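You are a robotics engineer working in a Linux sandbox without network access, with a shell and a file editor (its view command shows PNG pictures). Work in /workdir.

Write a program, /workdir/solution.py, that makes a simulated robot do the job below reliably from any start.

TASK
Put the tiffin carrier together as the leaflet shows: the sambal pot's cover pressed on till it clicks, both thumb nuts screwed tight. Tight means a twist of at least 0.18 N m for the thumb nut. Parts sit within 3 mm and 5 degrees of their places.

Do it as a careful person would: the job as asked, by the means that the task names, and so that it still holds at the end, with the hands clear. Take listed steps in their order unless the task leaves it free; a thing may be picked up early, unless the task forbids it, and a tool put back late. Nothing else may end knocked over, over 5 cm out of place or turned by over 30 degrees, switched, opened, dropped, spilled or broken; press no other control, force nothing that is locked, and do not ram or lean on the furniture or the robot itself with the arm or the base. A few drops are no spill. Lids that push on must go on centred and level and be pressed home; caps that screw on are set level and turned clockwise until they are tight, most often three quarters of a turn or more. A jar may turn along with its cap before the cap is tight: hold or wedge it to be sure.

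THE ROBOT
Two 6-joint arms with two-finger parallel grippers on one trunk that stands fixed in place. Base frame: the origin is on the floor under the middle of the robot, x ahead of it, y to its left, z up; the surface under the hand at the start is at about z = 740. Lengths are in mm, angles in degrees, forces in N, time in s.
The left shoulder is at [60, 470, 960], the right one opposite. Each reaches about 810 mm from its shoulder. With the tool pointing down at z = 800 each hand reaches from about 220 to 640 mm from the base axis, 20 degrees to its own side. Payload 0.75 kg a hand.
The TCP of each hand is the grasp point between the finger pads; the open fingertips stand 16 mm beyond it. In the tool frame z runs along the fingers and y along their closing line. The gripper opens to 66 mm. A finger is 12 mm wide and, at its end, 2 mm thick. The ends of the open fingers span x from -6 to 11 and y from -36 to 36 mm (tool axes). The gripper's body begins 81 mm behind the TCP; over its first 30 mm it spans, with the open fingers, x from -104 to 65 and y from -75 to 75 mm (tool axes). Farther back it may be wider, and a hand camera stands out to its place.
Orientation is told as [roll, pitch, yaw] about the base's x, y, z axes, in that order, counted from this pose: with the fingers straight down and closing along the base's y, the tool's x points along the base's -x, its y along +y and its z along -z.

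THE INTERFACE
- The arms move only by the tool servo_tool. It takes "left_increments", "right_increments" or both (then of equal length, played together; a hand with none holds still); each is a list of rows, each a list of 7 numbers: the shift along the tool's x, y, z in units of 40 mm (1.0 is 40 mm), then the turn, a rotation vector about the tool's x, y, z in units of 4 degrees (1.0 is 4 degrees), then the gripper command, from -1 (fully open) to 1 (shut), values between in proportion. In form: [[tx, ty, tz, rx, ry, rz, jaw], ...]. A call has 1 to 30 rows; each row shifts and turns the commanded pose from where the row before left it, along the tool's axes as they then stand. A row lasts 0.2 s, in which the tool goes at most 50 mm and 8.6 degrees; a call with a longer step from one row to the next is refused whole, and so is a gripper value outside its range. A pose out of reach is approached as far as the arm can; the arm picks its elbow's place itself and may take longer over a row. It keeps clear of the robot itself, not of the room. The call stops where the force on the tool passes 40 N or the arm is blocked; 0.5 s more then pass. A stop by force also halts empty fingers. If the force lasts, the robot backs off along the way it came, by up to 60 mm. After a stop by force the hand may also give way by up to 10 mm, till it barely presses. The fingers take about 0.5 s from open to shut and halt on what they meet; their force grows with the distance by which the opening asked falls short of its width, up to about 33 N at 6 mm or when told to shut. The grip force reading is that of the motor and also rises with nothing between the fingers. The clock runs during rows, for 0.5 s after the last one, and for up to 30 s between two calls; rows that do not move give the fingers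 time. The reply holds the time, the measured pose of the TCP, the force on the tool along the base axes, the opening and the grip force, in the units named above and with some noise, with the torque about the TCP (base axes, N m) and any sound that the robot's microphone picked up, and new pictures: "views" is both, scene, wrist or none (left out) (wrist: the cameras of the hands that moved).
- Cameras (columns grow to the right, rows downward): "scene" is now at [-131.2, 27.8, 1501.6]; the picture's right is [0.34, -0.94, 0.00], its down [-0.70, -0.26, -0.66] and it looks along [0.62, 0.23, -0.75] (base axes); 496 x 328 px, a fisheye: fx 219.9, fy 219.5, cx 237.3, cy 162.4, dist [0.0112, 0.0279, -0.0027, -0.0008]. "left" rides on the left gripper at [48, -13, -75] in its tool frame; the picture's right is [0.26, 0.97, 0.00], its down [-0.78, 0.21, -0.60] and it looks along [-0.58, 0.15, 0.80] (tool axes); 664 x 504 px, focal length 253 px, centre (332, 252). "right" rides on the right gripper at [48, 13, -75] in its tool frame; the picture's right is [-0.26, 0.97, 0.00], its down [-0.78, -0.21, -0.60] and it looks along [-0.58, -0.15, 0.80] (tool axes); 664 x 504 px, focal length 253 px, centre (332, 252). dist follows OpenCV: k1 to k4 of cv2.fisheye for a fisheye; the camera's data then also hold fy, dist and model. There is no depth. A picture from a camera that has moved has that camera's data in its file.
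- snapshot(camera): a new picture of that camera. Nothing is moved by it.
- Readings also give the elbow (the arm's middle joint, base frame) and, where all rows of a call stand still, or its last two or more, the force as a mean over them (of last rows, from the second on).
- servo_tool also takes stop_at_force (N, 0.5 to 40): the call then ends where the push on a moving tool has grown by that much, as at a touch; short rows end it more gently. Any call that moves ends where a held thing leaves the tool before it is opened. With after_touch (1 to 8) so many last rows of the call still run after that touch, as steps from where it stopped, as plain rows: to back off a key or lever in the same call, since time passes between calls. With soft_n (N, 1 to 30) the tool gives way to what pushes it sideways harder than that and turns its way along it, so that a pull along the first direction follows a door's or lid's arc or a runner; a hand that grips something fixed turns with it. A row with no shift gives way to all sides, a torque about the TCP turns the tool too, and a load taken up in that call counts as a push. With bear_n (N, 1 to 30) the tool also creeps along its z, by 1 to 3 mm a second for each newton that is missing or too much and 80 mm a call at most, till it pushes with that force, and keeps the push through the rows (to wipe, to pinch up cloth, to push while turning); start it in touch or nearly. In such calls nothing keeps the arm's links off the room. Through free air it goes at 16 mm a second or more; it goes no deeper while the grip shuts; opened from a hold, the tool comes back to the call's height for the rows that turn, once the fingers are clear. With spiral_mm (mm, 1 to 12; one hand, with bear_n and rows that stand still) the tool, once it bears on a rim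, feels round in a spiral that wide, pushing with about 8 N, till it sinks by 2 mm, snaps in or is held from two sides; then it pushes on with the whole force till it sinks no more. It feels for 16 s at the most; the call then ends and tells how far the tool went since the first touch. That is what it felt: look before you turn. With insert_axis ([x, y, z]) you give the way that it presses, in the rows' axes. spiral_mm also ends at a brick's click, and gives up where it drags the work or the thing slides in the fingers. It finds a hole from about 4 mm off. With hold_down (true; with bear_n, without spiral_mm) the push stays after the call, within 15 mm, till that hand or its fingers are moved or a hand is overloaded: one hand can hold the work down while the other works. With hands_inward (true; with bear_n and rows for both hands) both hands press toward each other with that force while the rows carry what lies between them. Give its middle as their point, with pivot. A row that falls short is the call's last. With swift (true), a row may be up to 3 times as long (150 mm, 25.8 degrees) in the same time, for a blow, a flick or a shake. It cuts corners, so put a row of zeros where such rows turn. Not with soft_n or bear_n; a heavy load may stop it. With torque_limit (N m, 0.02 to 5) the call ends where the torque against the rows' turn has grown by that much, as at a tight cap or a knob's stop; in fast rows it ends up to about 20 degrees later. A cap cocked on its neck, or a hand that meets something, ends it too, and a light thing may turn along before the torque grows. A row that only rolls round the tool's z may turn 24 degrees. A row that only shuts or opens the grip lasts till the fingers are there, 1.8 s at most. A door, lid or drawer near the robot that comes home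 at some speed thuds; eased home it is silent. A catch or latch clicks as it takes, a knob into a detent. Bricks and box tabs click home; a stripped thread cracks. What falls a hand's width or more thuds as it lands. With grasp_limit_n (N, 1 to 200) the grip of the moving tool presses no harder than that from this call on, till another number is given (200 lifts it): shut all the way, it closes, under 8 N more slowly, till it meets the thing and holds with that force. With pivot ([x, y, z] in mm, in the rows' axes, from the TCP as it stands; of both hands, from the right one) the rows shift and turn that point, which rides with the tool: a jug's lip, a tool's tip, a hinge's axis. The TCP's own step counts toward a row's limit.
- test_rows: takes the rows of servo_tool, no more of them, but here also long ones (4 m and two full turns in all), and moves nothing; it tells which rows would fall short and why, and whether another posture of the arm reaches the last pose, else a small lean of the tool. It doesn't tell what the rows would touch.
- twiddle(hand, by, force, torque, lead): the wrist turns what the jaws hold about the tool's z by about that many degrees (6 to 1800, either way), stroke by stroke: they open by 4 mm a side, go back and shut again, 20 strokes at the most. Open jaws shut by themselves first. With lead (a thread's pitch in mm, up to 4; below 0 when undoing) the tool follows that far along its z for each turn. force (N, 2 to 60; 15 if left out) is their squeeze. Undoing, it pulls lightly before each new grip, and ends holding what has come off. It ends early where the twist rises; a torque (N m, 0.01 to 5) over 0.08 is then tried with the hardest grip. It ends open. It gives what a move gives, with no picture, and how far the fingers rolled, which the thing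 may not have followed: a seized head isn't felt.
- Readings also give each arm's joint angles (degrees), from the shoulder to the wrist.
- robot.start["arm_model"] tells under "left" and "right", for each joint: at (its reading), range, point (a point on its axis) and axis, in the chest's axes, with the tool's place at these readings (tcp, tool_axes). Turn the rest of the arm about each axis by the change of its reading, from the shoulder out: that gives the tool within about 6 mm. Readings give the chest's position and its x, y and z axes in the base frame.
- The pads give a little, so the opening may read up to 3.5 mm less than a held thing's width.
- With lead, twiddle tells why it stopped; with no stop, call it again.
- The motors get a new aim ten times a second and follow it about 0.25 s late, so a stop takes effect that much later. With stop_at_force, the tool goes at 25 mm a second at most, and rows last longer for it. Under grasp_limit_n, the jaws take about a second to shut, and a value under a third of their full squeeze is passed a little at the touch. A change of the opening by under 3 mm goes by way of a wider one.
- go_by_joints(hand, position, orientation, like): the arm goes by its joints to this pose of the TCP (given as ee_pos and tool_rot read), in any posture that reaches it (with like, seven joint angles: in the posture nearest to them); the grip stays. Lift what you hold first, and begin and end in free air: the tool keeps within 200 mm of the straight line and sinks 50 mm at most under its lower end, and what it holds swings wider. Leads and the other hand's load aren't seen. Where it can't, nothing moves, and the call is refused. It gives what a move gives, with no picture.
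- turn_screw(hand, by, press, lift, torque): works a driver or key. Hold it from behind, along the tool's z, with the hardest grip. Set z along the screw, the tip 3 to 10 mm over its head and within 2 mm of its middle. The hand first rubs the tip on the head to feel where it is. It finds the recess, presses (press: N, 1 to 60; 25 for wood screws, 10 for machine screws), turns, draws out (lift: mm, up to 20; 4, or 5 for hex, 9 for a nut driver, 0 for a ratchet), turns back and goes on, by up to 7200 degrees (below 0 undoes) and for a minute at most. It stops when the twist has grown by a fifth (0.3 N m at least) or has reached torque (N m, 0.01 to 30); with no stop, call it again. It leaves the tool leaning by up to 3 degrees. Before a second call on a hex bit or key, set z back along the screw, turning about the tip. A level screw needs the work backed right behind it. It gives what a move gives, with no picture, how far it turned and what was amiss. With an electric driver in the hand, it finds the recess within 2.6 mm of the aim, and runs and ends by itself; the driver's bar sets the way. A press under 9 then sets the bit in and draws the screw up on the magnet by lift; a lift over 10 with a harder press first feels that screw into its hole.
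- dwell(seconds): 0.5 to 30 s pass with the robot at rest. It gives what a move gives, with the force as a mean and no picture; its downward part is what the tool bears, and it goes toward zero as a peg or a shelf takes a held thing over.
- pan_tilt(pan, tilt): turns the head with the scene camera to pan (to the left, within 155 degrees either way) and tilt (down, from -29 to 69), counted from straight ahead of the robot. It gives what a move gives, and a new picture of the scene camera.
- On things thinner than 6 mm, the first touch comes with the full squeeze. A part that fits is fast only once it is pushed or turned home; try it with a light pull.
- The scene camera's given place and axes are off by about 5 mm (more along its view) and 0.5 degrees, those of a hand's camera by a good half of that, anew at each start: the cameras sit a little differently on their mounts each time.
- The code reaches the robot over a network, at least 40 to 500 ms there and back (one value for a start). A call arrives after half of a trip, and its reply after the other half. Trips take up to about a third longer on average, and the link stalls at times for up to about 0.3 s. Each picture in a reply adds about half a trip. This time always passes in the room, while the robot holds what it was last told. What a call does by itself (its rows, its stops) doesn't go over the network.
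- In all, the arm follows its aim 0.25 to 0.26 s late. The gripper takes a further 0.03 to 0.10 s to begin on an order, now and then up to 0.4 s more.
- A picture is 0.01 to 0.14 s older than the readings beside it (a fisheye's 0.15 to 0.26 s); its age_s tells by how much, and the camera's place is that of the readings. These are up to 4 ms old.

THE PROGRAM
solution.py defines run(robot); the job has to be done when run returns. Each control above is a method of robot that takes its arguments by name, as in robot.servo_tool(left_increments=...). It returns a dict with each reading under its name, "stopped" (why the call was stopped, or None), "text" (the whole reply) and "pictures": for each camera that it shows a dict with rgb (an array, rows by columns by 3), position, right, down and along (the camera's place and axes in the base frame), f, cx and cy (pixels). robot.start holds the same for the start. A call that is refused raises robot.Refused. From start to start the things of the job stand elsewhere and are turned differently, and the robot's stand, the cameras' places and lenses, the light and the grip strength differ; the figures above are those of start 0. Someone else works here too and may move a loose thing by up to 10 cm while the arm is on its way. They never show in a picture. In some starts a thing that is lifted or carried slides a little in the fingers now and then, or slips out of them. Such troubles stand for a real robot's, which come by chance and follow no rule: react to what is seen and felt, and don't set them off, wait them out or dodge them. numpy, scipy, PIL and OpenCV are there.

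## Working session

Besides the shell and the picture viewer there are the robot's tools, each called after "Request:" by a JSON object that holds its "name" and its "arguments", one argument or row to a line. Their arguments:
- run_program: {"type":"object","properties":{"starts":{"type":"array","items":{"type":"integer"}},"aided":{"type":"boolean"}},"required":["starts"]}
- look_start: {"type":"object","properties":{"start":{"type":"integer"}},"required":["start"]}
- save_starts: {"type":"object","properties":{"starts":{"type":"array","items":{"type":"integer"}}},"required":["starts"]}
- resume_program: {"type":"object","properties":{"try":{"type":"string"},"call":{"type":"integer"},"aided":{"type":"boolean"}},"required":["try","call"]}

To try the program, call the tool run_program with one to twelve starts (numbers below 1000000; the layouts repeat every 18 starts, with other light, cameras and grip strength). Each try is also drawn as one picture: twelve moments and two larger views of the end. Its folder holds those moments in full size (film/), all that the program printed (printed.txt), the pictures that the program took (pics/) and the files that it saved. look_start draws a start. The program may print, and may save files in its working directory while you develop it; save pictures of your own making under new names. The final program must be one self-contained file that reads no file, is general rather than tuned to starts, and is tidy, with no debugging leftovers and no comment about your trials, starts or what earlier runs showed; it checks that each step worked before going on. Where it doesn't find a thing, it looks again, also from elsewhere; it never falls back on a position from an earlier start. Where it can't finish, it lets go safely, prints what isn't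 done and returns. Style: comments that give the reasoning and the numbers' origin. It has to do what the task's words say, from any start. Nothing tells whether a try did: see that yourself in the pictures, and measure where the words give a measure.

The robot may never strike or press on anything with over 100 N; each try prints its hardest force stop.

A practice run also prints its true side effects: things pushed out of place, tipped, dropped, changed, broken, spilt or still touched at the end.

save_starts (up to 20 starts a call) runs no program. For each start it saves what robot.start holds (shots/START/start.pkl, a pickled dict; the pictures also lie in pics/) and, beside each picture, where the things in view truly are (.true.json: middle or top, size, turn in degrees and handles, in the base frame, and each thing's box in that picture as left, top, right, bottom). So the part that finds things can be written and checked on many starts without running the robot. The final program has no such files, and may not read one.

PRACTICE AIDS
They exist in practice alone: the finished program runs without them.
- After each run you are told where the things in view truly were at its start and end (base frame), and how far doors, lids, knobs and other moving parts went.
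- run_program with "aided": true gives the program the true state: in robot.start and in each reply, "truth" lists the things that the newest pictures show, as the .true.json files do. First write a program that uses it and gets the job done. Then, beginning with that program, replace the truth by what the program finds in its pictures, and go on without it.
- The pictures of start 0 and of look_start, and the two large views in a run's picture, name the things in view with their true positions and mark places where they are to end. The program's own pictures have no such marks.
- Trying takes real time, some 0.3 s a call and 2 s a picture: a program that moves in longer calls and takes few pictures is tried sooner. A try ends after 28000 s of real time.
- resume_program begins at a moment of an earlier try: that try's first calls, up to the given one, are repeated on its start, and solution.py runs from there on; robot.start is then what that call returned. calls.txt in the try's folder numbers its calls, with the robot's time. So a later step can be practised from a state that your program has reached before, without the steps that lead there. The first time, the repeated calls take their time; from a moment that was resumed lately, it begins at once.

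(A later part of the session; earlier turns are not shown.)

```bash
cd /workdir; cat src/50_room.py
```

```text
# ----------------------------------------------------------------------------
# Keeping clear, and getting about
# ----------------------------------------------------------------------------

PLATFORM = 185, 840   # the front and the top of the slab that the arms stand on
FOREARM_RADIUS = 55
ELBOW_ROOM = 15       # both arms stray, so they are kept so many mm farther from each other than from things


def beside_forearm(frame, points):
    """How far these points are from the forearm that begins at this frame."""
    x, y, z = apply(inverse(frame), points).T
    return np.sqrt((x - x.clip(0, FOREARM)) ** 2 + y ** 2 + z ** 2) - FOREARM_RADIUS


class Clearance:
    """Tells for joint angles how near the arm, and its load, come to anything else.

    `shapes` are pairs of a kind and a pose.  The `other` arm counts where it is, and with
    its hand rolled by each of the angles `rolls`."""

    def __init__(self, arm, opening, shapes, other=None, rolls=(0,)):
        self.arm, self.other, self.body = arm, other, hand_body(arm.sign, opening)
        self.points = np.vstack([apply(T, kind.points) for kind, T in shapes] + [np.zeros((1, 3))])
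        self.load = apply(arm.grip, arm.held.kind.points[::2]) if arm.held else np.zeros((1, 3))
        if other:
            frames, hand = joint_frames(other.shoulder, other.q), hand_body(other.sign, max(other.width, other.opening))
            self.other_hand = np.vstack([apply(frames[-1] @ about(2, roll), hand.points) for roll in rolls])
            self.other_forearm = apply(frames[2], np.linspace((0, 0, 0), (FOREARM, 0, 0), 16))

    def tree(self):
        return cKDTree(self.points)

    def of_hand(self, T):
        """The hand's part, without the table.  Its bulk is less well known than
        the fingers are, and swings wider, so it is taken as 5 mm larger."""
        x, _, z = apply(T, self.body.corners.reshape(-1, 3)).T
        room = min(np.maximum(x - PLATFORM[0], z - PLATFORM[1]).min(), x.min() - 60, 40.0)
        local = apply(inverse(T), self.points)
        local = local[np.all(np.abs(local + [20, 0, 110]) < [130, 120, 170], axis=1)]
        if not len(local):
            return room
        gaps = self.body.distance(local).min(1)
        return min(gaps[:-4].min(), gaps[-4:].min() - 5, room)

    def between_arms(self, q):
        frames = joint_frames(self.arm.shoulder, q)
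        if not self.other or np.linalg.norm(self.other_hand[0] - frames[-1][:3, 3]) > 600:
            return 40.0
        least = 40.0 + ELBOW_ROOM
        for points, girth in ((self.other_hand, 0), (self.other_forearm, FOREARM_RADIUS)):
            local = apply(inverse(frames[-1]), points)
            least = min(least, min(self.body.distance(local).min(), beside_forearm(frames[2], points).min()) - girth)
            if self.arm.held:
                least = min(least, cdist(local[::3], self.load[::3]).min() - girth - 5)
        return least - ELBOW_ROOM

    def __call__(self, q):
        frames = joint_frames(self.arm.shoulder, q)
        load = apply(frames[-1], self.load)
        x, y, z = np.vstack([apply(frames[-1], self.body.corners.reshape(-1, 3)), load]).T
        # The table lies below, and the room's walls stand beyond it.
        return min(self.of_hand(frames[-1]), self.tree.query(load, distance_upper_bound=40)[0].min(),
                   beside_forearm(frames[2], self.points[::3]).min(), self.between_arms(q),
                   z.min() - TRAY_FLOOR, 820 - x.max(), 640 - np.abs(y).max())

    def along(self, way, floor):
        """The least clearance on the way through these joint angles; the test ends below `floor`."""
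        least = 40.0
        for a, b in zip(way, way[1:]):
            # A degree of each joint moves the hand by at most about so many mm.
            count = int(np.linalg.norm((b - a) * [11, 11, 8, 4, 4, 2]) / 18) + 1
            for k in range(count):
                least = min(least, self(a + (b - a) * (k + 1) / count))
                if least < floor:
                    return least
        return least


def raised(arm, q, height):
    """The joint angles for the same pose lifted to this height, and drawn in as far as that needs."""
    T = arm.tcp_at(q)
    T[2, 3] = max(T[2, 3], height)
    inward = unit((arm.shoulder - T[:3, 3]) * [1, 1, 0])
    found = (arm.reach(shift(*inward * mm) @ T) for mm in range(0, 200, 10))
    return next((q for q in found if q is not None), q)


def route(arm, goal, clearance):
    """Joint angles to pass on the way to the goal's: the shortest way that keeps 20 mm
    clear, or else the clearest.  None if every way comes too near to something."""
    start, ways = arm.q, [[goal]]
    for height in (860, 930, 1000, 1070):
        up, over = raised(arm, start, height), raised(arm, goal, height)
        drawn_in = (up + over) / 2 + [0, -25, 20, 0, 5, 0]
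        ways += [[up, goal], [over, goal], [up, over, goal], [up, drawn_in, over, goal]]
    if clearance(goal) < 0:
        return None
    enough = min(20, clearance(start) - 1, clearance(goal) - 1)
    best, most = None, min(8, enough - 3)
    for way in ways:
        least = clearance.along([start, *way], most)
        if least > most:
            best, most = way, least
        if most >= enough:
            break
    return best


# ----------------------------------------------------------------------------
# The room: the arms, the things, and the pictures that tell where they are
# ----------------------------------------------------------------------------

# This line of sight from a hand's camera (tool axes) passes well clear of the fingers.
SIGHT = unit(np.array([-0.27, 0, 0.96]))
CALIBRATED = spread(0.8, 0.25)   # how far a calibrated camera may be from where it is thought to be
PLAY = spread((0.6, 0.6, 0.4), (0.4, 0.4, 0.6))   # an eye is 1 mm wider than its rod all round


def standing(mm, degrees):
    """The doubt of a thing on a level floor: it may only shift and turn."""
    return spread((mm, mm, 0.3), (0.2, 0.2, degrees))


class Room:
    def __init__(self, robot):
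        self.robot = robot
        self.arms = [Arm(robot, "left"), Arm(robot, "right")]
        self.arms[0].other, self.arms[1].other = self.arms[::-1]
        self.things, self.pictures, self.belief = [], [], None
        self.frame, self.fitted = None, []
        self.rng = np.random.default_rng(0)

    def known(self, *but):
        return [thing for thing in self.things if thing.stay and thing not in but]

    def shapes(self, *but):
        return [(thing.kind, thing.pose) for thing in self.known(*but)]

    def floor_at(self, place):
        for tray in self.known():
            if tray.kind in (TIER_TRAY, LID_TRAY) and np.all(np.abs(apply(inverse(tray.pose), (*place[:2], 0))[:2]) < (150, 160)):
                return TRAY_FLOOR
        return TABLE

    def bears(self, points):
        """Whether there is table under all these points."""
        return points[:, 0].min() > 255

    def clearance(self, arm):
        return Clearance(arm, max(arm.width, arm.opening), self.shapes(arm.held), arm.other)

    def travel(self, arm, goal):
        """Takes the arm to these joint angles, with the other one out of the way."""
        self.park(arm.other)
        way = route(arm, goal, self.clearance(arm))
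        if way is None:
            raise Trouble(f"there is no clear way for the {arm.side} arm")
        arm.go(way)

    def make_way(self, arm, down, up):
        """Parks the other arm if it is near where this hand is about to go, straight down and up."""
        clearance = Clearance(arm, max(arm.width, arm.opening) + 8, [], arm.other)
        way = [joints_for(arm.shoulder, shift(z=z) @ arm.tcp) for z in np.linspace(-down, up, 9)]
        if min(clearance.between_arms(q) for q in [arm.q, *way] if q is not None) < 3:
            log('   MAKE WAY')
            self.park(arm.other)

    @staticmethod
    def parking(arm):
        """High over the arm's own corner of the table."""
        return shift(310, 400 * arm.sign, 1020) @ DOWN

    def is_parked(self, arm):
        return np.linalg.norm(arm.miss(self.parking(arm))[:3]) < 40

    def park(self, arm):
        if not self.is_parked(arm):
            way = route(arm, joints_for(arm.shoulder, self.parking(arm)), self.clearance(arm))
            if way is None:
                raise Trouble(f"there is no clear way back for the {arm.side} arm")
            arm.go(way)

    def renew(self, thing, T, doubt):
        """The thing has moved or may have, so earlier pictures no longer tell where it is."""
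        thing.stay = Stay(T, doubt)

    def stir(self, mm=1.0, degrees=0.7):
        """The carrier has been touched and may have slid by about so much."""
        frame = self.frame
        self.renew(frame, shift(*frame.pose[:2, 3], TABLE) @ about(2, heading(frame.pose)), standing(mm, degrees))
        for thing in self.fitted:
            thing.stay = Stay(thing.seat, PLAY, frame.stay)

    def adjust(self):
        pictures = [picture for picture in self.pictures[:-1] if picture.sightings]
        # The first pictures, from all over the table, and the latest are enough for the calibration.
        pictures = pictures[:20] + pictures[20:][-40:] + self.pictures[-1:]
        return Adjustment(self.arms, pictures, [thing.stay for thing in self.known()])

    def photograph(self, arm):
        picture = Picture(arm, self.robot.snapshot(camera=arm.side)["pictures"][arm.side], self.arms)
        self.pictures.append(picture)
        return picture

    def sight(self, picture, thing):
        """Fits the thing's outline where it should be, and failing that in a wider round."""
        if thing.holder:
            thing.holder.grip = inverse(thing.holder.tcp) @ thing.stay.pose
        doubt = self.adjust().doubt(picture, thing.stay) + np.diag(spread(0.2, 0.1) ** 2)
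        for wider in (1.5, 4):
            record(self, picture, thing, doubt * wider ** 2)
            sighting = best_sighting(picture, thing.kind, thing.stay.pose, doubt * wider ** 2, self.known(thing), self.rng)
            log('   look', len(self.pictures) - 1, picture.arm.side, thing.name, 'match %.2f share %.2f' % (sighting.match, sighting.share), to_twist(inverse(thing.stay.pose) @ sighting.pose) * [1, 1, 1, 57, 57, 57] if sighting.match else '', 'sd %.1f' % np.sqrt(np.trace(doubt[:3, :3])))
            if sighting.is_good:
                sighting.stay = thing.stay
                picture.sightings.append(sighting)
                return True
        return False

    def look(self, arm, things):
        """Takes a picture and returns those of the things that are found in it."""
        picture = self.photograph(arm)
        found = [thing for thing in things if self.sight(picture, thing)]
        picture.shelve()
        for _ in range(3):
            self.belief = self.adjust()
        for thing in things:
            if thing.holder:
                thing.holder.grip = inverse(thing.holder.tcp) @ thing.stay.pose
        keep(self, picture, things, found)
        return found

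    def viewpoints(self, arm, point):
        """Joint angles, drawn by lot, from which the arm's camera has this point before it."""
        toward = point - arm.shoulder
        facing_it, clearance = about(2, np.degrees(np.arctan2(toward[1], toward[0]))), self.clearance(arm)
        for lean, side, yaw, far in self.rng.uniform((-5, -45, -170, 115), (70, 45, 170, 270), (600, 4)):
            turn = (facing_it @ about(1, -lean) @ about(0, side) @ about(2, yaw) @ DOWN)[:3, :3]
            q = arm.reach(pose(turn, point - turn @ (arm.mount[:3, 3] + far * SIGHT)), 3)
            if q is not None and clearance(q) > 15:
                yield q

    def measure(self, thing, bases, points, within, movers, views=1):
        """Looks till it is known within so many mm how these points of the thing (its axes)
        lie to the last of `bases`; the other bases help to find that one.

        Each time the view is taken that promises most.  The arms `movers` go where they
        are needed.  The thing has to show in at least so many `views`."""
        pair, seen, still = [thing, *bases[-1:]], [], list(self.arms)
        places = apply(thing.pose, points)
        moves = np.array([np.hstack([sign * adjoint(shift(*-place) @ part.pose)[:3] for part, sign in zip(pair, (1, -1))])
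                          for place in places]) * [[1], [1], [0.5]]

        def blur(covariance):
            return np.sqrt(np.einsum("kij,jl,kil->k", moves, covariance, moves).max())

        def promise(arm, q):
            view = View(arm, q - arm.offset, self.arms)
            weights = block_diag(*[view.foresee(part, self.known(part)) for part in pair])
            camera = np.vstack([adjoint(inverse(part.pose) @ view.camera) for part in pair]) * CALIBRATED
            gain = covariance @ weights.T
            noise = np.eye(len(weights)) + weights @ (covariance + camera @ camera.T) @ weights.T
            # Going somewhere has to be worth a sixth of the error, and more if it is far.
            effort = np.abs(q - arm.q).sum()
            return blur(covariance - gain @ np.linalg.solve(noise, gain.T)) * (1 + 0.15 * (effort > 0) + effort / 2500)

        self.belief = self.adjust()
        for _ in range(views + 5):
            covariance = self.belief.covariance(*[part.stay for part in pair])
            if blur(covariance) < within and seen.count(thing) >= views and pair[-1] in seen:
                log('  measured blur %.2f' % blur(covariance), *[truth(self, part) for part in pair])
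                return
            choices = [(promise(arm, arm.q), arm, arm.q) for arm in still]
            if not choices or min(choice[0] for choice in choices) > min(within, 0.9 * blur(covariance)):
                choices += [(promise(arm, q), arm, q) for arm in movers
                            for q in itertools.islice(self.viewpoints(arm, places.mean(0)), 40)]
            for hope, arm, q in sorted(choices, key=lambda choice: choice[0])[:6]:
                way = route(arm, q, self.clearance(arm)) if np.any(q != arm.q) else []
                if way is not None:
                    log('   view', arm.side, 'blur %.2f -> %.2f' % (blur(covariance), hope), 'moves' if way else 'stays')
                    arm.go(way)
                    seen += self.look(arm, [*bases, thing])
                    still = [other for other in still if other is not arm]
                    break
        if thing not in seen or pair[-1] not in seen or blur(self.belief.covariance(*[part.stay for part in pair])) > 2 * within:
            raise Trouble(f"the {thing.name if thing not in seen else pair[-1].name} is not to be seen where it should be")
```

```bash
cd /workdir; cat src/70_handling.py
```

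```text
# ----------------------------------------------------------------------------
# Taking hold of things and setting them down
# ----------------------------------------------------------------------------

PAD = np.array([4.0, 0, 9])   # the middle of the fingertips' pads, in tool axes
HOVER = 70   # mm above a grasp: the thing is in the camera's view, the fingers are clear of it
FOOT = np.array([(1, 0, 0), (-1, 0, 0), (0, 0.5, 0)])   # times a thing's radius: points that tell how it stands


class Grasp:
    """A way to hold a thing: the pads close on `point` (its axes) along the thing's y
    turned by `angle`.  The hand may roll about the thing's x and lean about the closing
    line; its fingertips stay above `lowest`.  `cost` tells how much less safe a hold it is."""

    def __init__(self, point, width, opening, angle=0, lean=0, roll=0, lowest=0, cost=0, pad=PAD):
        self.width, self.opening, self.cost = width, opening, cost + abs(lean) / 12 + abs(roll) / 10
        self.point, self.letting = np.array(point, float), width + 8   # it is let go by 4 mm a side
        T = shift(*point) @ about(2, angle) @ about(0, roll) @ about(1, lean) @ DOWN @ shift(*-np.array(pad))
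        tips = apply(T, [(-2, 0, 16), (10, 0, 16)])[:, 2].min()
        self.tool = shift(z=max(lowest - tips, 0)) @ T


LEANS = (0, 15, -15, 30, -30, 42, -42)
# A tier is pinched at its wall, half way between the eyes, so that the hand passes between the rods.
TIER_GRASPS = [Grasp(apply(about(2, off), (0, 53.4, 36)), 2.2, 26, off + flip, lean, cost=abs(off) / 20)
               for off in (0, 12, -12, 22, -22, 32, -32) for flip in (0, 180) for lean in LEANS[:5]]
GRASPS = {
    SLOTTED_TIER: TIER_GRASPS, PLAIN_TIER: TIER_GRASPS, SEATED_TIER: TIER_GRASPS,
    FRAME: [Grasp((ROD_X, 0, 110), 6, 36, angle, lean, cost=2 * abs(np.cos(np.radians(angle))))
            for angle in range(0, 360, 30) for lean in (*LEANS, 55, -55)],
    DIVIDER: [Grasp((x, 0, 26), 3, 22, 0, lean, cost=abs(x) / 25) for x in (0, 16, -16, 24, -24, 32, -32) for lean in LEANS],
    POT: [Grasp((0, 0, 24), 44, opening, 0, lean) for lean in LEANS for opening in (64, 53)],
    COVER: [Grasp((0, 0, 5), 50, opening, 0, lean, lowest=2.5) for lean in LEANS for opening in (OPEN, 59)],
    # A nut is held on the wrist's axis, so that it can be turned.
    NUT: [Grasp((0, 0, 11), 25, opening, 0, lean, lowest=6, pad=(0, 0, 9)) for lean in LEANS for opening in (46, 35)],
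    LID: [Grasp((0, 0, 18), 20, 42, angle, lean, lowest=12) for angle in range(0, 180, 20) for lean in LEANS],
    HANDLE: [Grasp((0, 0, 40), 17.6, 40, 0, lean, roll) for lean in LEANS for roll in (0, 20, -20)],
}


def twins(kind, T):
    """The poses in which a thing looks just as it does at T."""
    return [T @ about(2, angle) for angle in range(0, 360, 15 if kind.is_round else 180)]


def best_hold(arm, kind, T, grasp, lift, clearance):
    """Of a thing's twin poses, the one at which this grasp has most room, down at the
    thing and `lift` mm above it; and a mark for that room, below 0 if there is too little."""
    best, most = None, -1
    for twin in twins(kind, T):
        tool = twin @ grasp.tool
        ends = [arm.reach(tool, 2), arm.reach(shift(z=lift) @ tool, 2)]
        if ends[0] is None or ends[1] is None:
            continue
        spare = np.min([np.minimum(q - JOINT_RANGE[:, 0], JOINT_RANGE[:, 1] - q) for q in ends])
        gap = min(clearance.of_hand(shift(z=up) @ tool) for up in (0, 25, 60) if up <= lift)
        mark = min(gap, 9) + min(spare, 20) / 4 + min(np.cos(np.radians(ends[0][5])), 0)
        if gap > 2.5 and mark > most:
            best, most = twin, mark
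    return best, most


def choose_grasp(room, thing, start, goal, lift, arms, grasps=None):
    """The arm and the grasp that do best both where the thing is and at its goal."""
    best, most, shapes = None, -np.inf, room.shapes(thing)
    for arm in arms:
        at_start = functools.cache(lambda opening: Clearance(arm, opening, [*shapes, (thing.kind, start)]))
        at_goal = functools.cache(lambda opening: Clearance(arm, opening, shapes))
        for grasp in grasps or GRASPS[thing.kind]:
            first = best_hold(arm, thing.kind, start, grasp, HOVER, at_start(grasp.opening))[1]
            if first >= 0 and first - grasp.cost > most:
                second = best_hold(arm, thing.kind, goal, grasp, lift, at_goal(grasp.letting))[1]
                mark = (min(first, second) + (first + second) / 2) / 2 - grasp.cost
                if second >= 0 and mark > most:
                    best, most = (arm, grasp), mark
    return best


def hold_at(room, arm, thing, T, grasp, lift):
    """The twin of T at which the grasp fits best."""
    shapes = room.shapes(thing) + [(thing.kind, T)] * (not thing.holder)
    twin, _ = best_hold(arm, thing.kind, T, grasp, lift, Clearance(arm, grasp.letting if thing.holder else grasp.opening, shapes))
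    if twin is None:
        raise Trouble(f"the {arm.side} hand has no room at the {thing.name}")
    return twin


def pick(room, arm, thing, grasp):
    """Looks at the thing from above, takes it, lifts it off and sees that it has come along."""
    arm.set_opening(OPEN)
    room.renew(thing, hold_at(room, arm, thing, thing.pose, grasp, HOVER), spread((2, 2, 0.5), (0.5, 0.5, 1.5)))
    room.travel(arm, arm.reach(shift(z=HOVER) @ thing.pose @ grasp.tool))
    room.measure(thing, [], FOOT * thing.kind.radius, 3, [arm.other])
    tool = thing.pose @ grasp.tool
    room.make_way(arm, HOVER, 0)
    arm.set_opening(grasp.opening)
    # The fingertips stop just over the thing to take aim, and to see that it is still there.
    above = shift(z=min(thing.kind.height - grasp.point[2], 25) + 16) @ tool
    arm.steer(above, PAD)
    arm.settle(above, PAD, within=1.2, height=4)
    if not room.look(arm, [thing]):
        room.measure(thing, [], FOOT * thing.kind.radius, 3, [arm.other])
        room.make_way(arm, HOVER, HOVER)
    tool = thing.pose @ grasp.tool
    arm.steer(tool, PAD, touching=True)
    arm.settle(tool, PAD, within=1.2, height=1.5, touching=True)
    miss = arm.miss(tool, PAD)
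    log('pick', thing.name, arm.side, 'miss', miss * [1, 1, 1, 57, 57, 57], np.round(arm.q))
    if np.linalg.norm(miss[:3]) > 4:
        raise Trouble(f"the {arm.side} hand did not get down round the {thing.name}")
    arm.set_opening(0)
    log('   width', arm.width, arm.reply[arm.side + '_finger_force'])
    if not grasp.width - 4.5 < arm.width < grasp.width + 3:
        raise Trouble(f"the fingers closed to {arm.width:.0f} mm on the {thing.name}")
    # Closing centres the thing between the fingers.
    grip = inverse(arm.tcp) @ thing.pose
    arm.held, arm.grip, thing.holder = thing, shift(y=-apply(grip, grasp.point)[1]) @ grip, arm
    arm.steer(shift(z=20) @ arm.tcp, pace=8, touching=True)
    arm.steer(shift(z=HOVER) @ tool, touching=True)
    study(room, arm, [], FOOT * thing.kind.radius, 6, views=1)


def study(room, arm, bases, points, within, slid=2.5, views=2):
    """Measures how these points of the held thing lie to the last of `bases`.  Since it was
    last seen it may have `slid` along the pads by so many mm, and turned by as many degrees;
    a round thing has no weight to one side that would turn it much."""
    carry = adjoint(inverse(arm.grip) @ shift(*PAD))
    slide = spread((slid, slid / 2, slid), slid / 3 if arm.held.kind.is_round else slid)
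    room.renew(arm.held, arm.held.pose, carry * slide ** 2 @ carry.T + np.diag(CALIBRATED ** 2))
    room.measure(arm.held, bases, points, within, [arm.other], views)


def enter(arm, goal, point, depth):
    """Takes the held thing from just above `goal`, where it first meets its partner, to so
    many mm below.  `point` (the thing's axes) is what has to be in the right place.

    The stroke is made by the shoulder alone, which moves the hand almost straight
    down and scatters least; the start is set off by the stroke's slant."""
    point, tool = apply(arm.grip, point), goal @ inverse(arm.grip)
    end = joints_for(arm.shoulder, tool)
    if end is None:
        raise Trouble(f"a place is out of the {arm.side} arm's reach")
    arm.settle(arm.tcp_at(end - arm.drop_of(6, point)), point, within=0.6, height=3)
    miss = arm.miss(tool, point)
    log('   settled', arm.miss(arm.tcp_at(end - arm.drop_of(6, point)), point) * [1, 1, 1, 57, 57, 57])
    arm.follow([arm.q + arm.drop_of(depth - miss[2], point)], pace=2, touching=True)
    log('   entered', arm.miss(tool, point) * [1, 1, 1, 57, 57, 57])


def lower(arm, goal, push=3):
    """Lets the held thing down toward its goal and a little beyond.  The arm yields about
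    a mm for each newton, so it is sent no more than 15 mm ahead of where it has got to.
    Returns how high above its goal the thing has come to rest."""
    point, tool = arm.grip[:3, 3], goal @ inverse(arm.grip)
    height, stalls = -arm.miss(tool, point)[2], 0
    while height > 0.7 and stalls < 2:
        arm.steer(shift(z=max(height - 15, -push)) @ tool, point, pace=6, touching=True)
        before, height = height, -arm.miss(tool, point)[2]
        stalls = stalls + 1 if before - height < 1.5 else 0
        log('   lower', arm.miss(tool, point) * [1, 1, 1, 57, 57, 57], arm.reply[arm.side + '_wrist_force'], arm.width)
    return height


def release(room, arm, opening, lift):
    """Lets go without a jerk and draws the hand straight up."""
    thing = arm.held
    arm.follow([arm.q], touching=True)
    T = thing.pose
    arm.set_opening(opening)
    arm.held = thing.holder = None
    room.renew(thing, T, spread(1.5, 1.5))
    arm.steer(shift(z=lift) @ arm.tcp, touching=True)


def carry(room, arm, T):
    """Brings the held thing to this pose."""
    q = arm.reach(T @ inverse(arm.grip))
    if q is None:
        raise Trouble(f"the {arm.side} arm cannot bring the {arm.held.name} to its place")
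    room.travel(arm, q)


def set_down(room, arm, grasp, place):
    """Stands the held thing on the table or a tray."""
    thing = arm.held
    place = hold_at(room, arm, thing, place, grasp, HOVER)
    carry(room, arm, shift(z=30) @ place)
    study(room, arm, [], FOOT * thing.kind.radius, 3, views=1)
    room.make_way(arm, 30, HOVER)
    height = lower(arm, place)
    release(room, arm, grasp.letting, HOVER)
    if height > 4:
        raise Trouble(f"the {thing.name} came to rest {height:.0f} mm above its place")
    room.renew(thing, place, standing(3, 3))
    room.measure(thing, [], FOOT * thing.kind.radius, 2.5, room.arms)


def free_places(room, thing):
    """Level places for a thing, clear of the others and of the carrier's site, the best first."""
    others = cKDTree(np.vstack([apply(T, kind.points) for kind, T in room.shapes(thing)])[:, :2])
    site, places = cKDTree(apply(room.site, FRAME.points)[:, :2]), []
    plan = thing.kind.points[np.unique(np.round(thing.kind.points[:, :2] / 7), axis=0, return_index=True)[1]]
    for x, y in itertools.product(range(280, 620, 15), range(-495, 496, 15)):
        if others.query((x, y))[0] > 15:
            far = min(np.linalg.norm((x, y) - arm.shoulder[:2]) for arm in room.arms)
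            for angle in (0,) if thing.kind.is_round else (0, 45, 90, 135):
                T = shift(x, y, room.floor_at((x, y))) @ about(2, angle)
                points = apply(T, plan)[:, :2]
                gap, off = (min(tree.query(points, distance_upper_bound=most)[0].min(), most) for tree, most in ((others, 50), (site, 100)))
                if gap > 10 and off > 40 and room.bears(points):
                    places.append((np.linalg.norm(T[:3, 3] - thing.pose[:3, 3]) / 8 + max(far - 480, 0) / 2 - gap - off / 2, T))
    # Places close to one that has been tried would fail for the same reason.
    tried = []
    for _, T in sorted(places, key=lambda place: place[0]):
        if all(np.abs(apply(T, FOOT * 60) - apply(before, FOOT * 60)).max() > 35 for before in tried):
            tried.append(T)
            yield T


def set_aside(room, thing, suits=lambda T: True):
    """Moves a thing to a free place near by that `suits` what comes next."""
    for T in itertools.islice(free_places(room, thing), 40):
        way = choose_grasp(room, thing, thing.pose, T, HOVER, room.arms)
        if way and suits(T):
            log('aside', thing.name, T[:3, 3], way[0].side)
            pick(room, way[0], thing, way[1])
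            set_down(room, *way, T)
            return
    raise Trouble(f"there is no place to move the {thing.name} to")


def fetch(room, thing, goal, lift, arms, grasps=None):
    """Picks a thing up with a grasp that also serves at its goal.  Where there is none,
    it is first put down elsewhere.  Returns the arm, the grasp and the goal's twin for it."""
    def way_from(T):
        return choose_grasp(room, thing, T, goal, lift, arms, grasps)
    if not way_from(thing.pose):
        set_aside(room, thing, way_from)
    way = way_from(thing.pose)
    if not way:
        raise Trouble(f"no hand can take the {thing.name} to its place")
    arm, grasp = way
    log('fetch', thing.name, arm.side, grasp.point, grasp.cost)
    pick(room, arm, thing, grasp)
    return arm, grasp, hold_at(room, arm, thing, goal, grasp, lift)
```

```bash
cd /workdir; cat src/80_job.py; echo ------; cat dev/aid.py; echo -----; cat dev/probe5.py; echo ----; cat dev/probe6.py; echo ---; cat dev/build.py
```

```text
# ----------------------------------------------------------------------------
# The leaflet's steps
# ----------------------------------------------------------------------------

NUT_SEAT = 158.5


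def upright_spare(arm, T):
    """Degrees of the elbow's range that are left with the hand upright over a nut at T."""
    q = arm.reach(shift(z=30) @ shift(*T[:3, 3]) @ GRASPS[NUT][0].tool)
    return -99 if q is None else q[2] - JOINT_RANGE[2, 0]


def pairing(room, T, nuts, rods):
    """Which nut goes on which rod (its x) of a frame at T, so that the arm which gets at the
    nut best has most to spare at the rod.  Returns that spare and the pairs."""
    def spare(nut, x):
        far = [np.linalg.norm(nut.pose[:2, 3] - arm.shoulder[:2]) for arm in room.arms]
        return max(upright_spare(arm, T @ shift(x, 0, ROD_TOP)) for arm, mm in zip(room.arms, far) if mm <= max(min(far), 580))
    orders = [list(zip(order, rods)) for order in itertools.permutations(nuts)]
    return max(((min(spare(*pair) for pair in pairs), pairs) for pairs in orders), key=lambda found: found[0])


def choose_site(room, frame):
    """Where to build.  The nuts are turned with the hand upright, and so an arm reaches only
    about 570 mm; that holds for both arms only at the front, between the trays.  With the
    rods one behind the other, each hand's camera has both in view while the other hand works."""
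    fixed = cKDTree(np.vstack([apply(thing.pose, thing.kind.points) for thing in room.known() if thing.kind not in GRASPS]))
    loose = [(thing, cKDTree(apply(thing.pose, thing.kind.points)[:, :2])) for thing in room.known(frame) if thing.kind in GRASPS]
    best, least = None, np.inf
    for x, y, angle in itertools.product(range(330, 390, 10), range(-90, 100, 10), (15, -15, 25, -25, 35, -35, 45, -45)):
        T = shift(x, y, TABLE) @ about(2, angle)
        points = apply(T, FRAME.points[::3])
        spare, _ = pairing(room, T, [thing for thing in room.known() if thing.kind is NUT], (ROD_X, -ROD_X))
        gap = fixed.query(points)[0].min()
        if spare > 6 and gap > 12 and room.floor_at((x, y)) == TABLE and room.bears(points):
            in_way = [thing for thing, tree in loose if tree.query(points[:, :2])[0].min() < 35]
            cost = 3 * len(in_way) + abs(y) / 10 + abs(angle) / 15 - min(spare, 20) / 3 - min(gap, 40) / 8
            if cost < least:
                best, least = (T, in_way), cost
    if best is None:
        raise Trouble("there is no room to build the carrier within reach")
    return best


def place_frame(room, frame):
    room.site, in_way = choose_site(room, frame)
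    log('site', room.site[:3, 3], heading(room.site), [t.name for t in in_way])
    for thing in in_way:
        set_aside(room, thing)
    arm, grasp, goal = fetch(room, frame, room.site, HOVER, room.arms)
    set_down(room, arm, grasp, goal)
    room.frame = frame


def landmarks(room, base):
    """The carrier's uppermost big part, which shows well, and then `base`, which it helps to find."""
    big = [thing for thing in room.fitted if thing.kind.radius > 70 and thing.kind is not HANDLE]
    return list(dict.fromkeys([*big[-1:], base]))


class Joint:
    """How a thing goes into the carrier.  `seat` is its place in the axes of `base`.  On the way
    down, its `points` first meet the base `meets` mm above the seat, where they have `play` mm
    of room all round.  From `shown` mm above the seat both sides of the joint can be seen."""

    def __init__(self, thing, base, seat, points, meets, shown, play):
        self.thing, self.base, self.seat, self.points = thing, base, seat, np.array(points, float)
        self.meets, self.shown, self.play = meets, shown, play

    def goal(self, up=0):
        return shift(z=up) @ level(self.base.pose @ self.seat)

    def offsets(self):
        """Where each point is, from its place at the seat."""
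        return apply(inverse(self.goal()) @ self.thing.pose, self.points) - self.points


def on_rods(thing, frame, seat, eye_height):
    meets = ROD_TOP - eye_height - seat
    return Joint(thing, frame, shift(z=seat), [(ROD_X, 0, eye_height), (-ROD_X, 0, eye_height)], meets, meets + 20, 1.0)


def mate(room, arm, joint):
    """Starts the held thing into its joint.  The arm scatters by about as much as there is play,
    so a try may end on the edge: then the thing is lifted, measured anew and tried again."""
    bases, depth = landmarks(room, joint.base), min(joint.meets, 7)
    carry(room, arm, joint.goal(joint.shown + 15))
    for attempt in range(12):
        arm.steer(joint.goal(joint.shown) @ inverse(arm.grip), touching=attempt > 0)
        room.stir()
        study(room, arm, bases, joint.points, 0.25 + joint.play / 8, 1 if attempt else 2.5)
        room.make_way(arm, joint.shown - joint.meets + depth, 0)
        enter(arm, joint.goal(joint.meets), joint.points.mean(0), depth)
        log('   ARM', joint.offsets().ravel() - [0, 0, joint.meets] * len(joint.points))
        if joint.offsets()[:, 2].max() < joint.meets - 2:
            # The arm has sunk, but the thing may have stayed behind and slid in the fingers.
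            room.stir()
            study(room, arm, bases[:1], joint.points, 0.8, 1, 1)
            off = joint.offsets()
            log('   SEEN', off.ravel() - [0, 0, joint.meets] * len(joint.points))
            if off[:, 2].max() < joint.meets - 2.5 and np.hypot(*off[:, :2].T).max() < 3.5:
                return
        room.make_way(arm, 0, joint.shown - joint.meets + depth)
        arm.steer(shift(z=12) @ arm.tcp, touching=True)
    raise Trouble(f"the {joint.thing.name} does not go into its place")


def check_seat(room, joint):
    thing = joint.thing
    room.stir(1.5, 1)
    thing.stay = Stay(inverse(room.frame.pose) @ joint.goal(), spread((0.6 if thing.kind is DIVIDER else 2, 2, 2), 1.5), room.frame.stay)
    points = joint.points + (0, 0, 37 * (thing.kind is DIVIDER))
    room.measure(thing, landmarks(room, joint.base)[:2 if joint.base is room.frame else 1], points, 1.0, room.arms, 2)
    log('SEAT', thing.name, to_twist(inverse(joint.goal()) @ thing.pose) * [1, 1, 1, 57, 57, 57], truth(room, thing))
    thing.seat = inverse(room.frame.pose) @ thing.pose
    if thing not in room.fitted:
        room.fitted.append(thing)


def fit(room, joint):
    arm, grasp, goal = fetch(room, joint.thing, joint.goal(), joint.shown + 20, room.arms)
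    joint.seat = joint.seat @ about(2, heading(inverse(joint.goal()) @ goal))
    mate(room, arm, joint)
    room.make_way(arm, joint.meets, joint.shown - joint.meets + 35)
    lower(arm, joint.goal())
    log('   in hand at', joint.offsets().ravel())
    release(room, arm, grasp.letting, joint.shown + 25)
    check_seat(room, joint)


TIP = np.array([4.0, 0, 16])   # the end of the fingers, in tool axes


def touch_down(room, arm, places, leans, opening, clearance):
    """Stands the fingertips on one of these places.  Of the ways to lean the hand, drawn
    by lot, it takes one with much room.  Returns the tool's pose at the touch."""
    tips = np.array([(x, y, 16) for x in (-2, 10) for y in (-opening / 2 - 2.5, opening / 2 + 2.5)])
    choices = []
    for place, (lean, toward, spin) in zip(itertools.cycle(places), room.rng.uniform((leans[0], 0, 0), (leans[1], 360, 360), (3000, 3))):
        T = shift(*place) @ about(2, toward) @ about(1, lean) @ about(2, spin) @ DOWN @ shift(*-TIP)
        T[2, 3] += place[2] - apply(T, tips)[:, 2].min()
        q = arm.reach(shift(z=45) @ T, 5)
        if q is not None and arm.reach(T, 5) is not None:
            gap = min(clearance.of_hand(T), clearance.of_hand(shift(z=45) @ T), clearance.between_arms(arm.reach(T)) + 5, clearance.between_arms(q) + 5, 25)
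            if gap > 5:
                choices.append((gap - lean / 10 - np.abs(q - arm.q).sum() / 100, T, q))
    arm.set_opening(opening)
    for mark, T, q in sorted(choices, key=lambda choice: -choice[0])[:15]:
        way = route(arm, q, room.clearance(arm))
        if way:
            log('touch_down', arm.side, 'mark %.1f tilt %.0f' % (mark, tilt(T)), T[:3, 3], np.round(q))
            arm.go(way)
            arm.settle(shift(z=7) @ T, TIP, within=1.2, height=3)
            arm.follow([arm.q + arm.drop_of(2 - arm.miss(T, TIP)[2], TIP)], pace=3, touching=True)
            return T
    raise Trouble(f"the {arm.side} hand has no room to press on the carrier")


def lift_off(arm):
    arm.push(0, TIP)
    arm.steer(shift(z=45) @ arm.tcp, touching=True)


def press_cover(room, cover):
    arm = min(room.arms, key=lambda arm: np.linalg.norm(arm.miss(cover.pose)[:3]))
    room.park(arm.other)
    T = touch_down(room, arm, [apply(cover.pose, (0, 0, 11))], (0, 10), 20, Clearance(arm, 20, room.shapes(cover, *[t for t in room.things if t.kind is POT]), arm.other))
    for push in (8, 14, 20, 26, 32):
        arm.push(push, TIP)
        log('press', push, arm.miss(T, TIP), arm.reply[arm.side + '_wrist_force'], arm.heard)
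    lift_off(arm)


SWING = 40


def steady(room, arm, lid):
    """Presses on the lid beside the handle, clear of where the other hand swings."""
    other = arm.other
    below = [thing for thing in room.fitted if thing.kind not in (HANDLE, NUT)]
    places = apply(lid.pose, circle(43, 9.1, 12)[[1, 2, 3, 4, 7, 8, 9, 10], :3])
    touch_down(room, arm, places, (30, 62), 0, Clearance(arm, 0, room.shapes(*below), other, np.linspace(-SWING, SWING, 5)))
    arm.push(8, TIP)


def screw(room, nut, lid, x):
    frame = room.frame
    joint = Joint(nut, frame, shift(x, 0, ROD_TOP - 4.4), [(0, 0, 0)], 4.4, 24, 0.4)
    arms = [arm for arm in room.arms if upright_spare(arm, joint.goal()) > 2]
    arm, grasp, _ = fetch(room, nut, joint.goal(), 30, arms, GRASPS[NUT][:2])
    # The fingers swing to both sides of the line across the handle.
    joint.seat = joint.seat @ min((about(2, angle) for angle in (0, 180)),
                                  key=lambda turn: abs(joints_for(arm.shoulder, joint.goal() @ turn @ grasp.tool)[5]))
    mate(room, arm, joint)
    lower(arm, joint.goal())
    log('   NUT at', joint.offsets().ravel(), np.round(arm.q), truth(room, nut))
    release(room, arm, 33, 0)
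    room.stir()
    nut.stay = Stay(joint.seat, PLAY, frame.stay)
    room.measure(nut, [lid], joint.points, 0.8, [arm.other])
    tool = shift(*nut.pose[:2, 3], joint.goal()[2, 3] + 1) @ about(2, heading(joint.goal())) @ DOWN @ shift(z=-16)
    arm.settle(tool, TIP * [0, 0, 1], within=0.6, height=2, touching=True)
    log('   centred', arm.miss(tool, TIP * [0, 0, 1]) * [1, 1, 1, 57, 57, 57], truth(room, nut))
    save(room, 'nut%d' % (x < 0))
    steady(room, arm.other, lid)
    arm.wind((33, SWING))
    for stroke in range(40):
        arm.wind((33, -2 * SWING), (23, 2 * SWING))
        log('   stroke', stroke, 'wound %.3f' % arm.wound, arm.width, arm.reply[arm.side + '_finger_force'], arm.reply[arm.side + '_ft_torque'], arm.miss(tool)[:3], arm.other.reply[arm.other.side + '_wrist_force'])
        if stroke % 5 == 0:
            room.photograph(arm)
            log(truth(room, nut))
        if arm.wound > 0.16:
            break
    arm.wind((33, -2 * SWING), (0, 0))
    for step in range(40):
        arm.wind((0, 1.5))
        log('   step', step, 'q %.2f wound %.3f' % (arm.reading[5], arm.wound), arm.reply[arm.side + '_ft_torque'], arm.reply[arm.side + '_finger_force'])
        if arm.wound > 0.45:
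            break
    arm.wind((0, arm.reading[5] - arm.command[5]), (33, 0))
    arm.wind((33, 0))
    lift_off(arm.other)
    room.park(arm.other)
    arm.steer(shift(z=50) @ arm.tcp, touching=True)
    joint.seat = shift(x, 0, NUT_SEAT)
    check_seat(room, joint)
------
# ---- development only: truth-based start ----
import pickle,time,os
np.set_printoptions(precision=2, suppress=True, linewidth=170)
LOG=open('log.txt','w'); TEXT=open('text.txt','w')
def log(*a): print(*a,file=LOG,flush=True)
KINDS={'tiffin frame':FRAME,'green tiffin tier':SLOTTED_TIER,'yellow tiffin tier':PLAIN_TIER,'pink tiffin tier':SEATED_TIER,'tier divider':DIVIDER,'sambal pot':POT,'sambal pot cover':COVER,'tiffin lid':LID,'tiffin handle':HANDLE,'thumb nut':NUT,'black tier tray':TIER_TRAY,'black lid tray':LID_TRAY,'tiffin leaflet':LEAFLET}
def truepose(t):
    n=t['name']; y=t['yaw']+(90 if n in('tier divider','black tier tray','black lid tray','tiffin leaflet') else 0)
    T=shift(*t['centre'][:2],t['centre'][2]-t['size'][2]/2 if t['tilt'] else t['foot_top_z'][0])@about(2,y)
    return T@shift(-96.5) if n=='tiffin leaflet' else T
class Spy:
    def __init__(s,robot): s.robot=robot; s.start=robot.start; s.truth={}; s.note(robot.start); s.n=0
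    def note(s,r):
        for t in r.get('truth') or []:
            if t['name']=='thumb nut':
                for k in [k for k,o in s.truth.items() if k[0]=='thumb nut' and np.linalg.norm(np.subtract(o['centre'],t['centre']))<22]: del s.truth[k]
            s.truth[(t['name'],tuple(t['centre']) if t['name']=='thumb nut' else 0)]=t
        s.last=r
    def __getattr__(s,name):
        f=getattr(s.robot,name)
        if name=='Refused': return f
        def g(**k):
            r=f(**k); s.note(r); s.n+=1; print(s.n,name,r['text'].replace('\n',' | '),file=TEXT,flush=True)
            odd=[l for l in r['text'].split('\n') if l and not l.startswith(('left_','right_','chest','head','t:','left joints','right joints'))]
            if odd and name!='snapshot': log('TEXT',s.n,odd)
            return r

        return g
SURVEY_DEV=[(330,300,1010,0,0,0),(430,300,1010,0,5,0),(420,430,1000,-90,-5,0),(440,280,1000,-90,12,0),(400,150,1010,-50,12,0),(330,110,1010,0,0,-15),(480,130,1020,0,15,-15)]
def truth_start(robot):
    room=Room(Spy(robot))
    for a in room.arms: a.anchor()
    for a in room.arms: room.park(a)
    for a in room.arms:
        for x,y,z,yaw,tl,roll in SURVEY_DEV:
            q=a.reach(shift(x,y*a.sign,z)@about(2,yaw*a.sign)@about(1,-tl)@about(0,roll*a.sign)@DOWN)
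            a.follow([q]); room.photograph(a)
        room.park(a)
    for t in room.robot.truth.values():
        th=Thing(t['name'],KINDS[t['name']]); th.stay=Stay(truepose(t),spread(.5,(1.5,1.5,.5) if t['tilt'] else (.3,.3,.5))); room.things.append(th)
    P=room.pictures; room.pictures=[]
    for p in P:
        room.pictures.append(p)
        for th in room.things:
            if th.kind in (SLOTTED_TIER,PLAIN_TIER,SEATED_TIER,LID) and np.linalg.norm(th.pose[:3,3]-p.camera[:3,3])<480 and p.edges_of(th.kind,th.pose,[])[1]>.6: room.sight(p,th)
        p.shelve()
    for k in range(4): room.adjust()
    S=[s for p in room.pictures for s in p.sightings]
    log(len(S),'match %.2f misfit %.1f'%(np.median([s.match for s in S]),np.median([s.misfit for s in S])),*[np.r_[a.offset,to_twist(inverse(a.told_mount)@a.mount)[:3]] for a in room.arms])
    return room
def named(room,key): return [t for t in room.things if t.name.endswith(key)]
import sys,types
def _mod():
    m=types.ModuleType(__name__); m.__dict__.update(globals()); sys.modules[__name__]=m
def _kinds(): return {k:v for k,v in globals().items() if isinstance(v,Kind)}
def resume(run,name,robot):
    room=load(f'/workdir/runs/{run}/{name}.pkl',robot); n=[l for l in open(f'/workdir/runs/{run}/log.txt') if l.startswith('SAVED '+name)][-1]; room.robot.n=int(n.split()[3]); return room
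def save(room,name):
    _mod(); K={id(v):k for k,v in _kinds().items()}; big={id(p.rgb) for p in room.pictures}
    class P(pickle.Pickler):
        def persistent_id(s,o):
            if isinstance(o,Spy): return 'robot'
            if isinstance(o,Adjustment) or id(o) in big or (isinstance(o,dict) and 'rgb' in o and 'position' in o): return 'none'
            return K.get(id(o))
    P(open(name+'.pkl','wb')).dump((room,room.robot.truth)); log('SAVED',name,'call',room.robot.n)
def load(path,robot):
    K=_kinds(); spy=Spy(robot)
    class U(pickle.Unpickler):
        def persistent_load(s,k): return spy if k=='robot' else K.get(k)
        def find_class(s,m,n): return globals()[n] if m==__name__ or m=='<run_path>' else super().find_class(m,n)
    room,tr=U(open(path,'rb')).load(); spy.truth=tr; return room
KEPT=[]
def keep(room,picture,doubts,found):
    im=(255*(picture.rgb/255.)**.7).astype(np.uint8); im=cv2.resize(im,None,fx=1.5,fy=1.5,interpolation=cv2.INTER_CUBIC)
    for th in doubts:
        if not th.stay: continue
        e,_=picture.edges_of(th.kind,th.stay.pose,room.known(th))
        for x in (picture.project(apply(inverse(picture.camera)@th.stay.pose,e[:,:3]))+.5)*1.5-.5: cv2.circle(im,tuple(int(v) for v in np.round(x*16)),12,(0,255,255) if th in found else (255,0,255),-1,cv2.LINE_AA,4)
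    cv2.imwrite('look%03d.jpg'%room.pictures.index(picture),im[::-1,::-1,::-1],[1,88])
REC=open('sights.pkl','wb')
def record(room,p,thing,doubt):
    pickle.dump(dict(n=room.pictures.index(p),side=p.arm.side,reading=p.reading,slip=p.slip,widths=[a.width for a in room.arms],screen=p.screens[0][1],cal=[(a.offset,a.mount) for a in room.arms],name=thing.name,held=bool(thing.holder),T=thing.stay.pose,doubt=doubt,others=[(o.name,o.pose) for o in room.known(thing)]),REC); REC.flush()
def truth(room,thing):
    T=[t for t in room.robot.truth.values() if t['name']==thing.name]; c=apply(thing.pose,(0,0,thing.kind.height/2)); t=min(T,key=lambda t:np.linalg.norm(c-t['centre']))
    return 'true %s yaw %s tilt %s | est %s yaw %.1f tilt %.1f'%(t['centre'],t['yaw'],t['tilt'],c.round(1),heading(thing.pose),tilt(thing.pose))
_play=Arm.play; STIFF=open('stiff.txt','w')
def _p(self,*a,**k):
    _play(self,*a,**k); r=self.reply; T=self.tcp_at(self.reading); F=np.array(r[self.side+'_wrist_force']); M=np.array(r[self.side+'_ft_torque'])+np.cross(T[:3,3]/1000,F)
    J=np.degrees(jacobian(self.shoulder,self.reading)); print(self.sign,*np.round(np.r_[self.reading,self.command-self.reading,J[:3].T@F/1000+J[3:].T@M],3),file=STIFF,flush=True)
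Arm.play=_p
-----
import traceback
def run(robot):
  try:
    room=truth_start(robot)
    N=lambda k:named(room,k)[0]; O=[(0,0,0)]
    frame=N('frame'); place_frame(room,frame)
    fit(room,on_rods(N('green tiffin tier'),frame,4,43.5))
    fit(room,Joint(N('divider'),N('green tiffin tier'),shift(z=4.3)@about(2,90),[(50,0,0),(-50,0,0)],31,55,.6))
    fit(room,on_rods(N('yellow tiffin tier'),frame,50,43.5))
    fit(room,on_rods(N('pink tiffin tier'),frame,96,43.5))
    fit(room,Joint(N('pot'),N('pink tiffin tier'),shift(z=5.5),O,6.6,40,.6)); save(room,'pot')
    fit(room,Joint(N('cover'),N('pot'),shift(z=23.5),O,6.5,25,.3)); save(room,'cover')
    press_cover(room,N('cover'))
    check_seat(room,Joint(N('cover'),N('pot'),shift(z=23.5),O,6.5,25,.3))
    fit(room,on_rods(N('lid'),frame,141.5,7))
    fit(room,on_rods(N('handle'),frame,153.5,0)); save(room,'handle')
    for nut,x in pairing(room,frame.pose,named(room,'nut'),(69,-69))[1]: screw(room,nut,N('lid'),x)
    for a in room.arms: room.park(a)
  except Exception: log(traceback.format_exc())
  log('cpu',time.process_time())
----
import traceback
def run(robot):
  try:
    room=resume('016_start2','nut0',robot); room.robot.note(robot.start)
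    N=lambda k:named(room,k)[0]; frame=room.frame; L,A=room.arms; lid=N('lid'); nut=min(named(room,'nut'),key=lambda t:-t.pose[2,3])
    for a in room.arms: a.heard=[]; a.take_reading(robot.start)
    L.opening=0; A.opening=23
    A.anchor(); L.anchor(); A.wind((33,-80)); L.steer(shift(z=45)@L.tcp,touching=True); room.park(L); L.set_opening(66)
    best=max(itertools.islice(room.viewpoints(L,nut.pose[:3,3]),60),key=lambda q:np.trace((lambda w:w.T@w)(View(L,q-L.offset,room.arms).foresee(lid,room.known(lid)))[:3,:3])*(Clearance(L,66,[],A,(0,40,80)).between_arms(q)>10))
    L.go(route(L,best,room.clearance(L)))
    def state():
        room.photograph(L); room.photograph(A)
        log('  ',*[ '%s %s %s %s |'%(t['name'][-6:],t['centre'],t['yaw'],t['tilt']) for t in room.robot.truth.values() if t['name'][-5:] in('n lid','andle','frame') or (t['name'][-3:]=='nut' and t['centre'][2]>890)])
    state(); most=0
    for stroke in range(16):
        A.wind((0,0))
        for k in range(8):
            A.wind((0,10)); most=A.reply['right_ft_torque'][2]
            log('stroke',stroke,k,'q %.1f wound %.3f'%(A.reading[5],A.wound),A.reply['right_ft_torque'],A.reply['right_finger_force'],A.width,A.reply['right_wrist_force'])
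            if most>.6: break
        state()
        if most>.6: break
        A.wind((33,-80))
    A.wind((0,A.reading[5]-A.command[5]),(33,0)); state()
  except Exception: log(traceback.format_exc())
---
import glob,sys
def source(upto='99'): return ''.join(open(f).read() for f in sorted(glob.glob('/workdir/src/*.py')) if f.split('/')[-1][:2]<=upto)
if __name__=='__main__':
    s=source()
    for f in sys.argv[1:]: s+='\n'+open(f).read()
    open('/workdir/solution.py','w').write(s)
```

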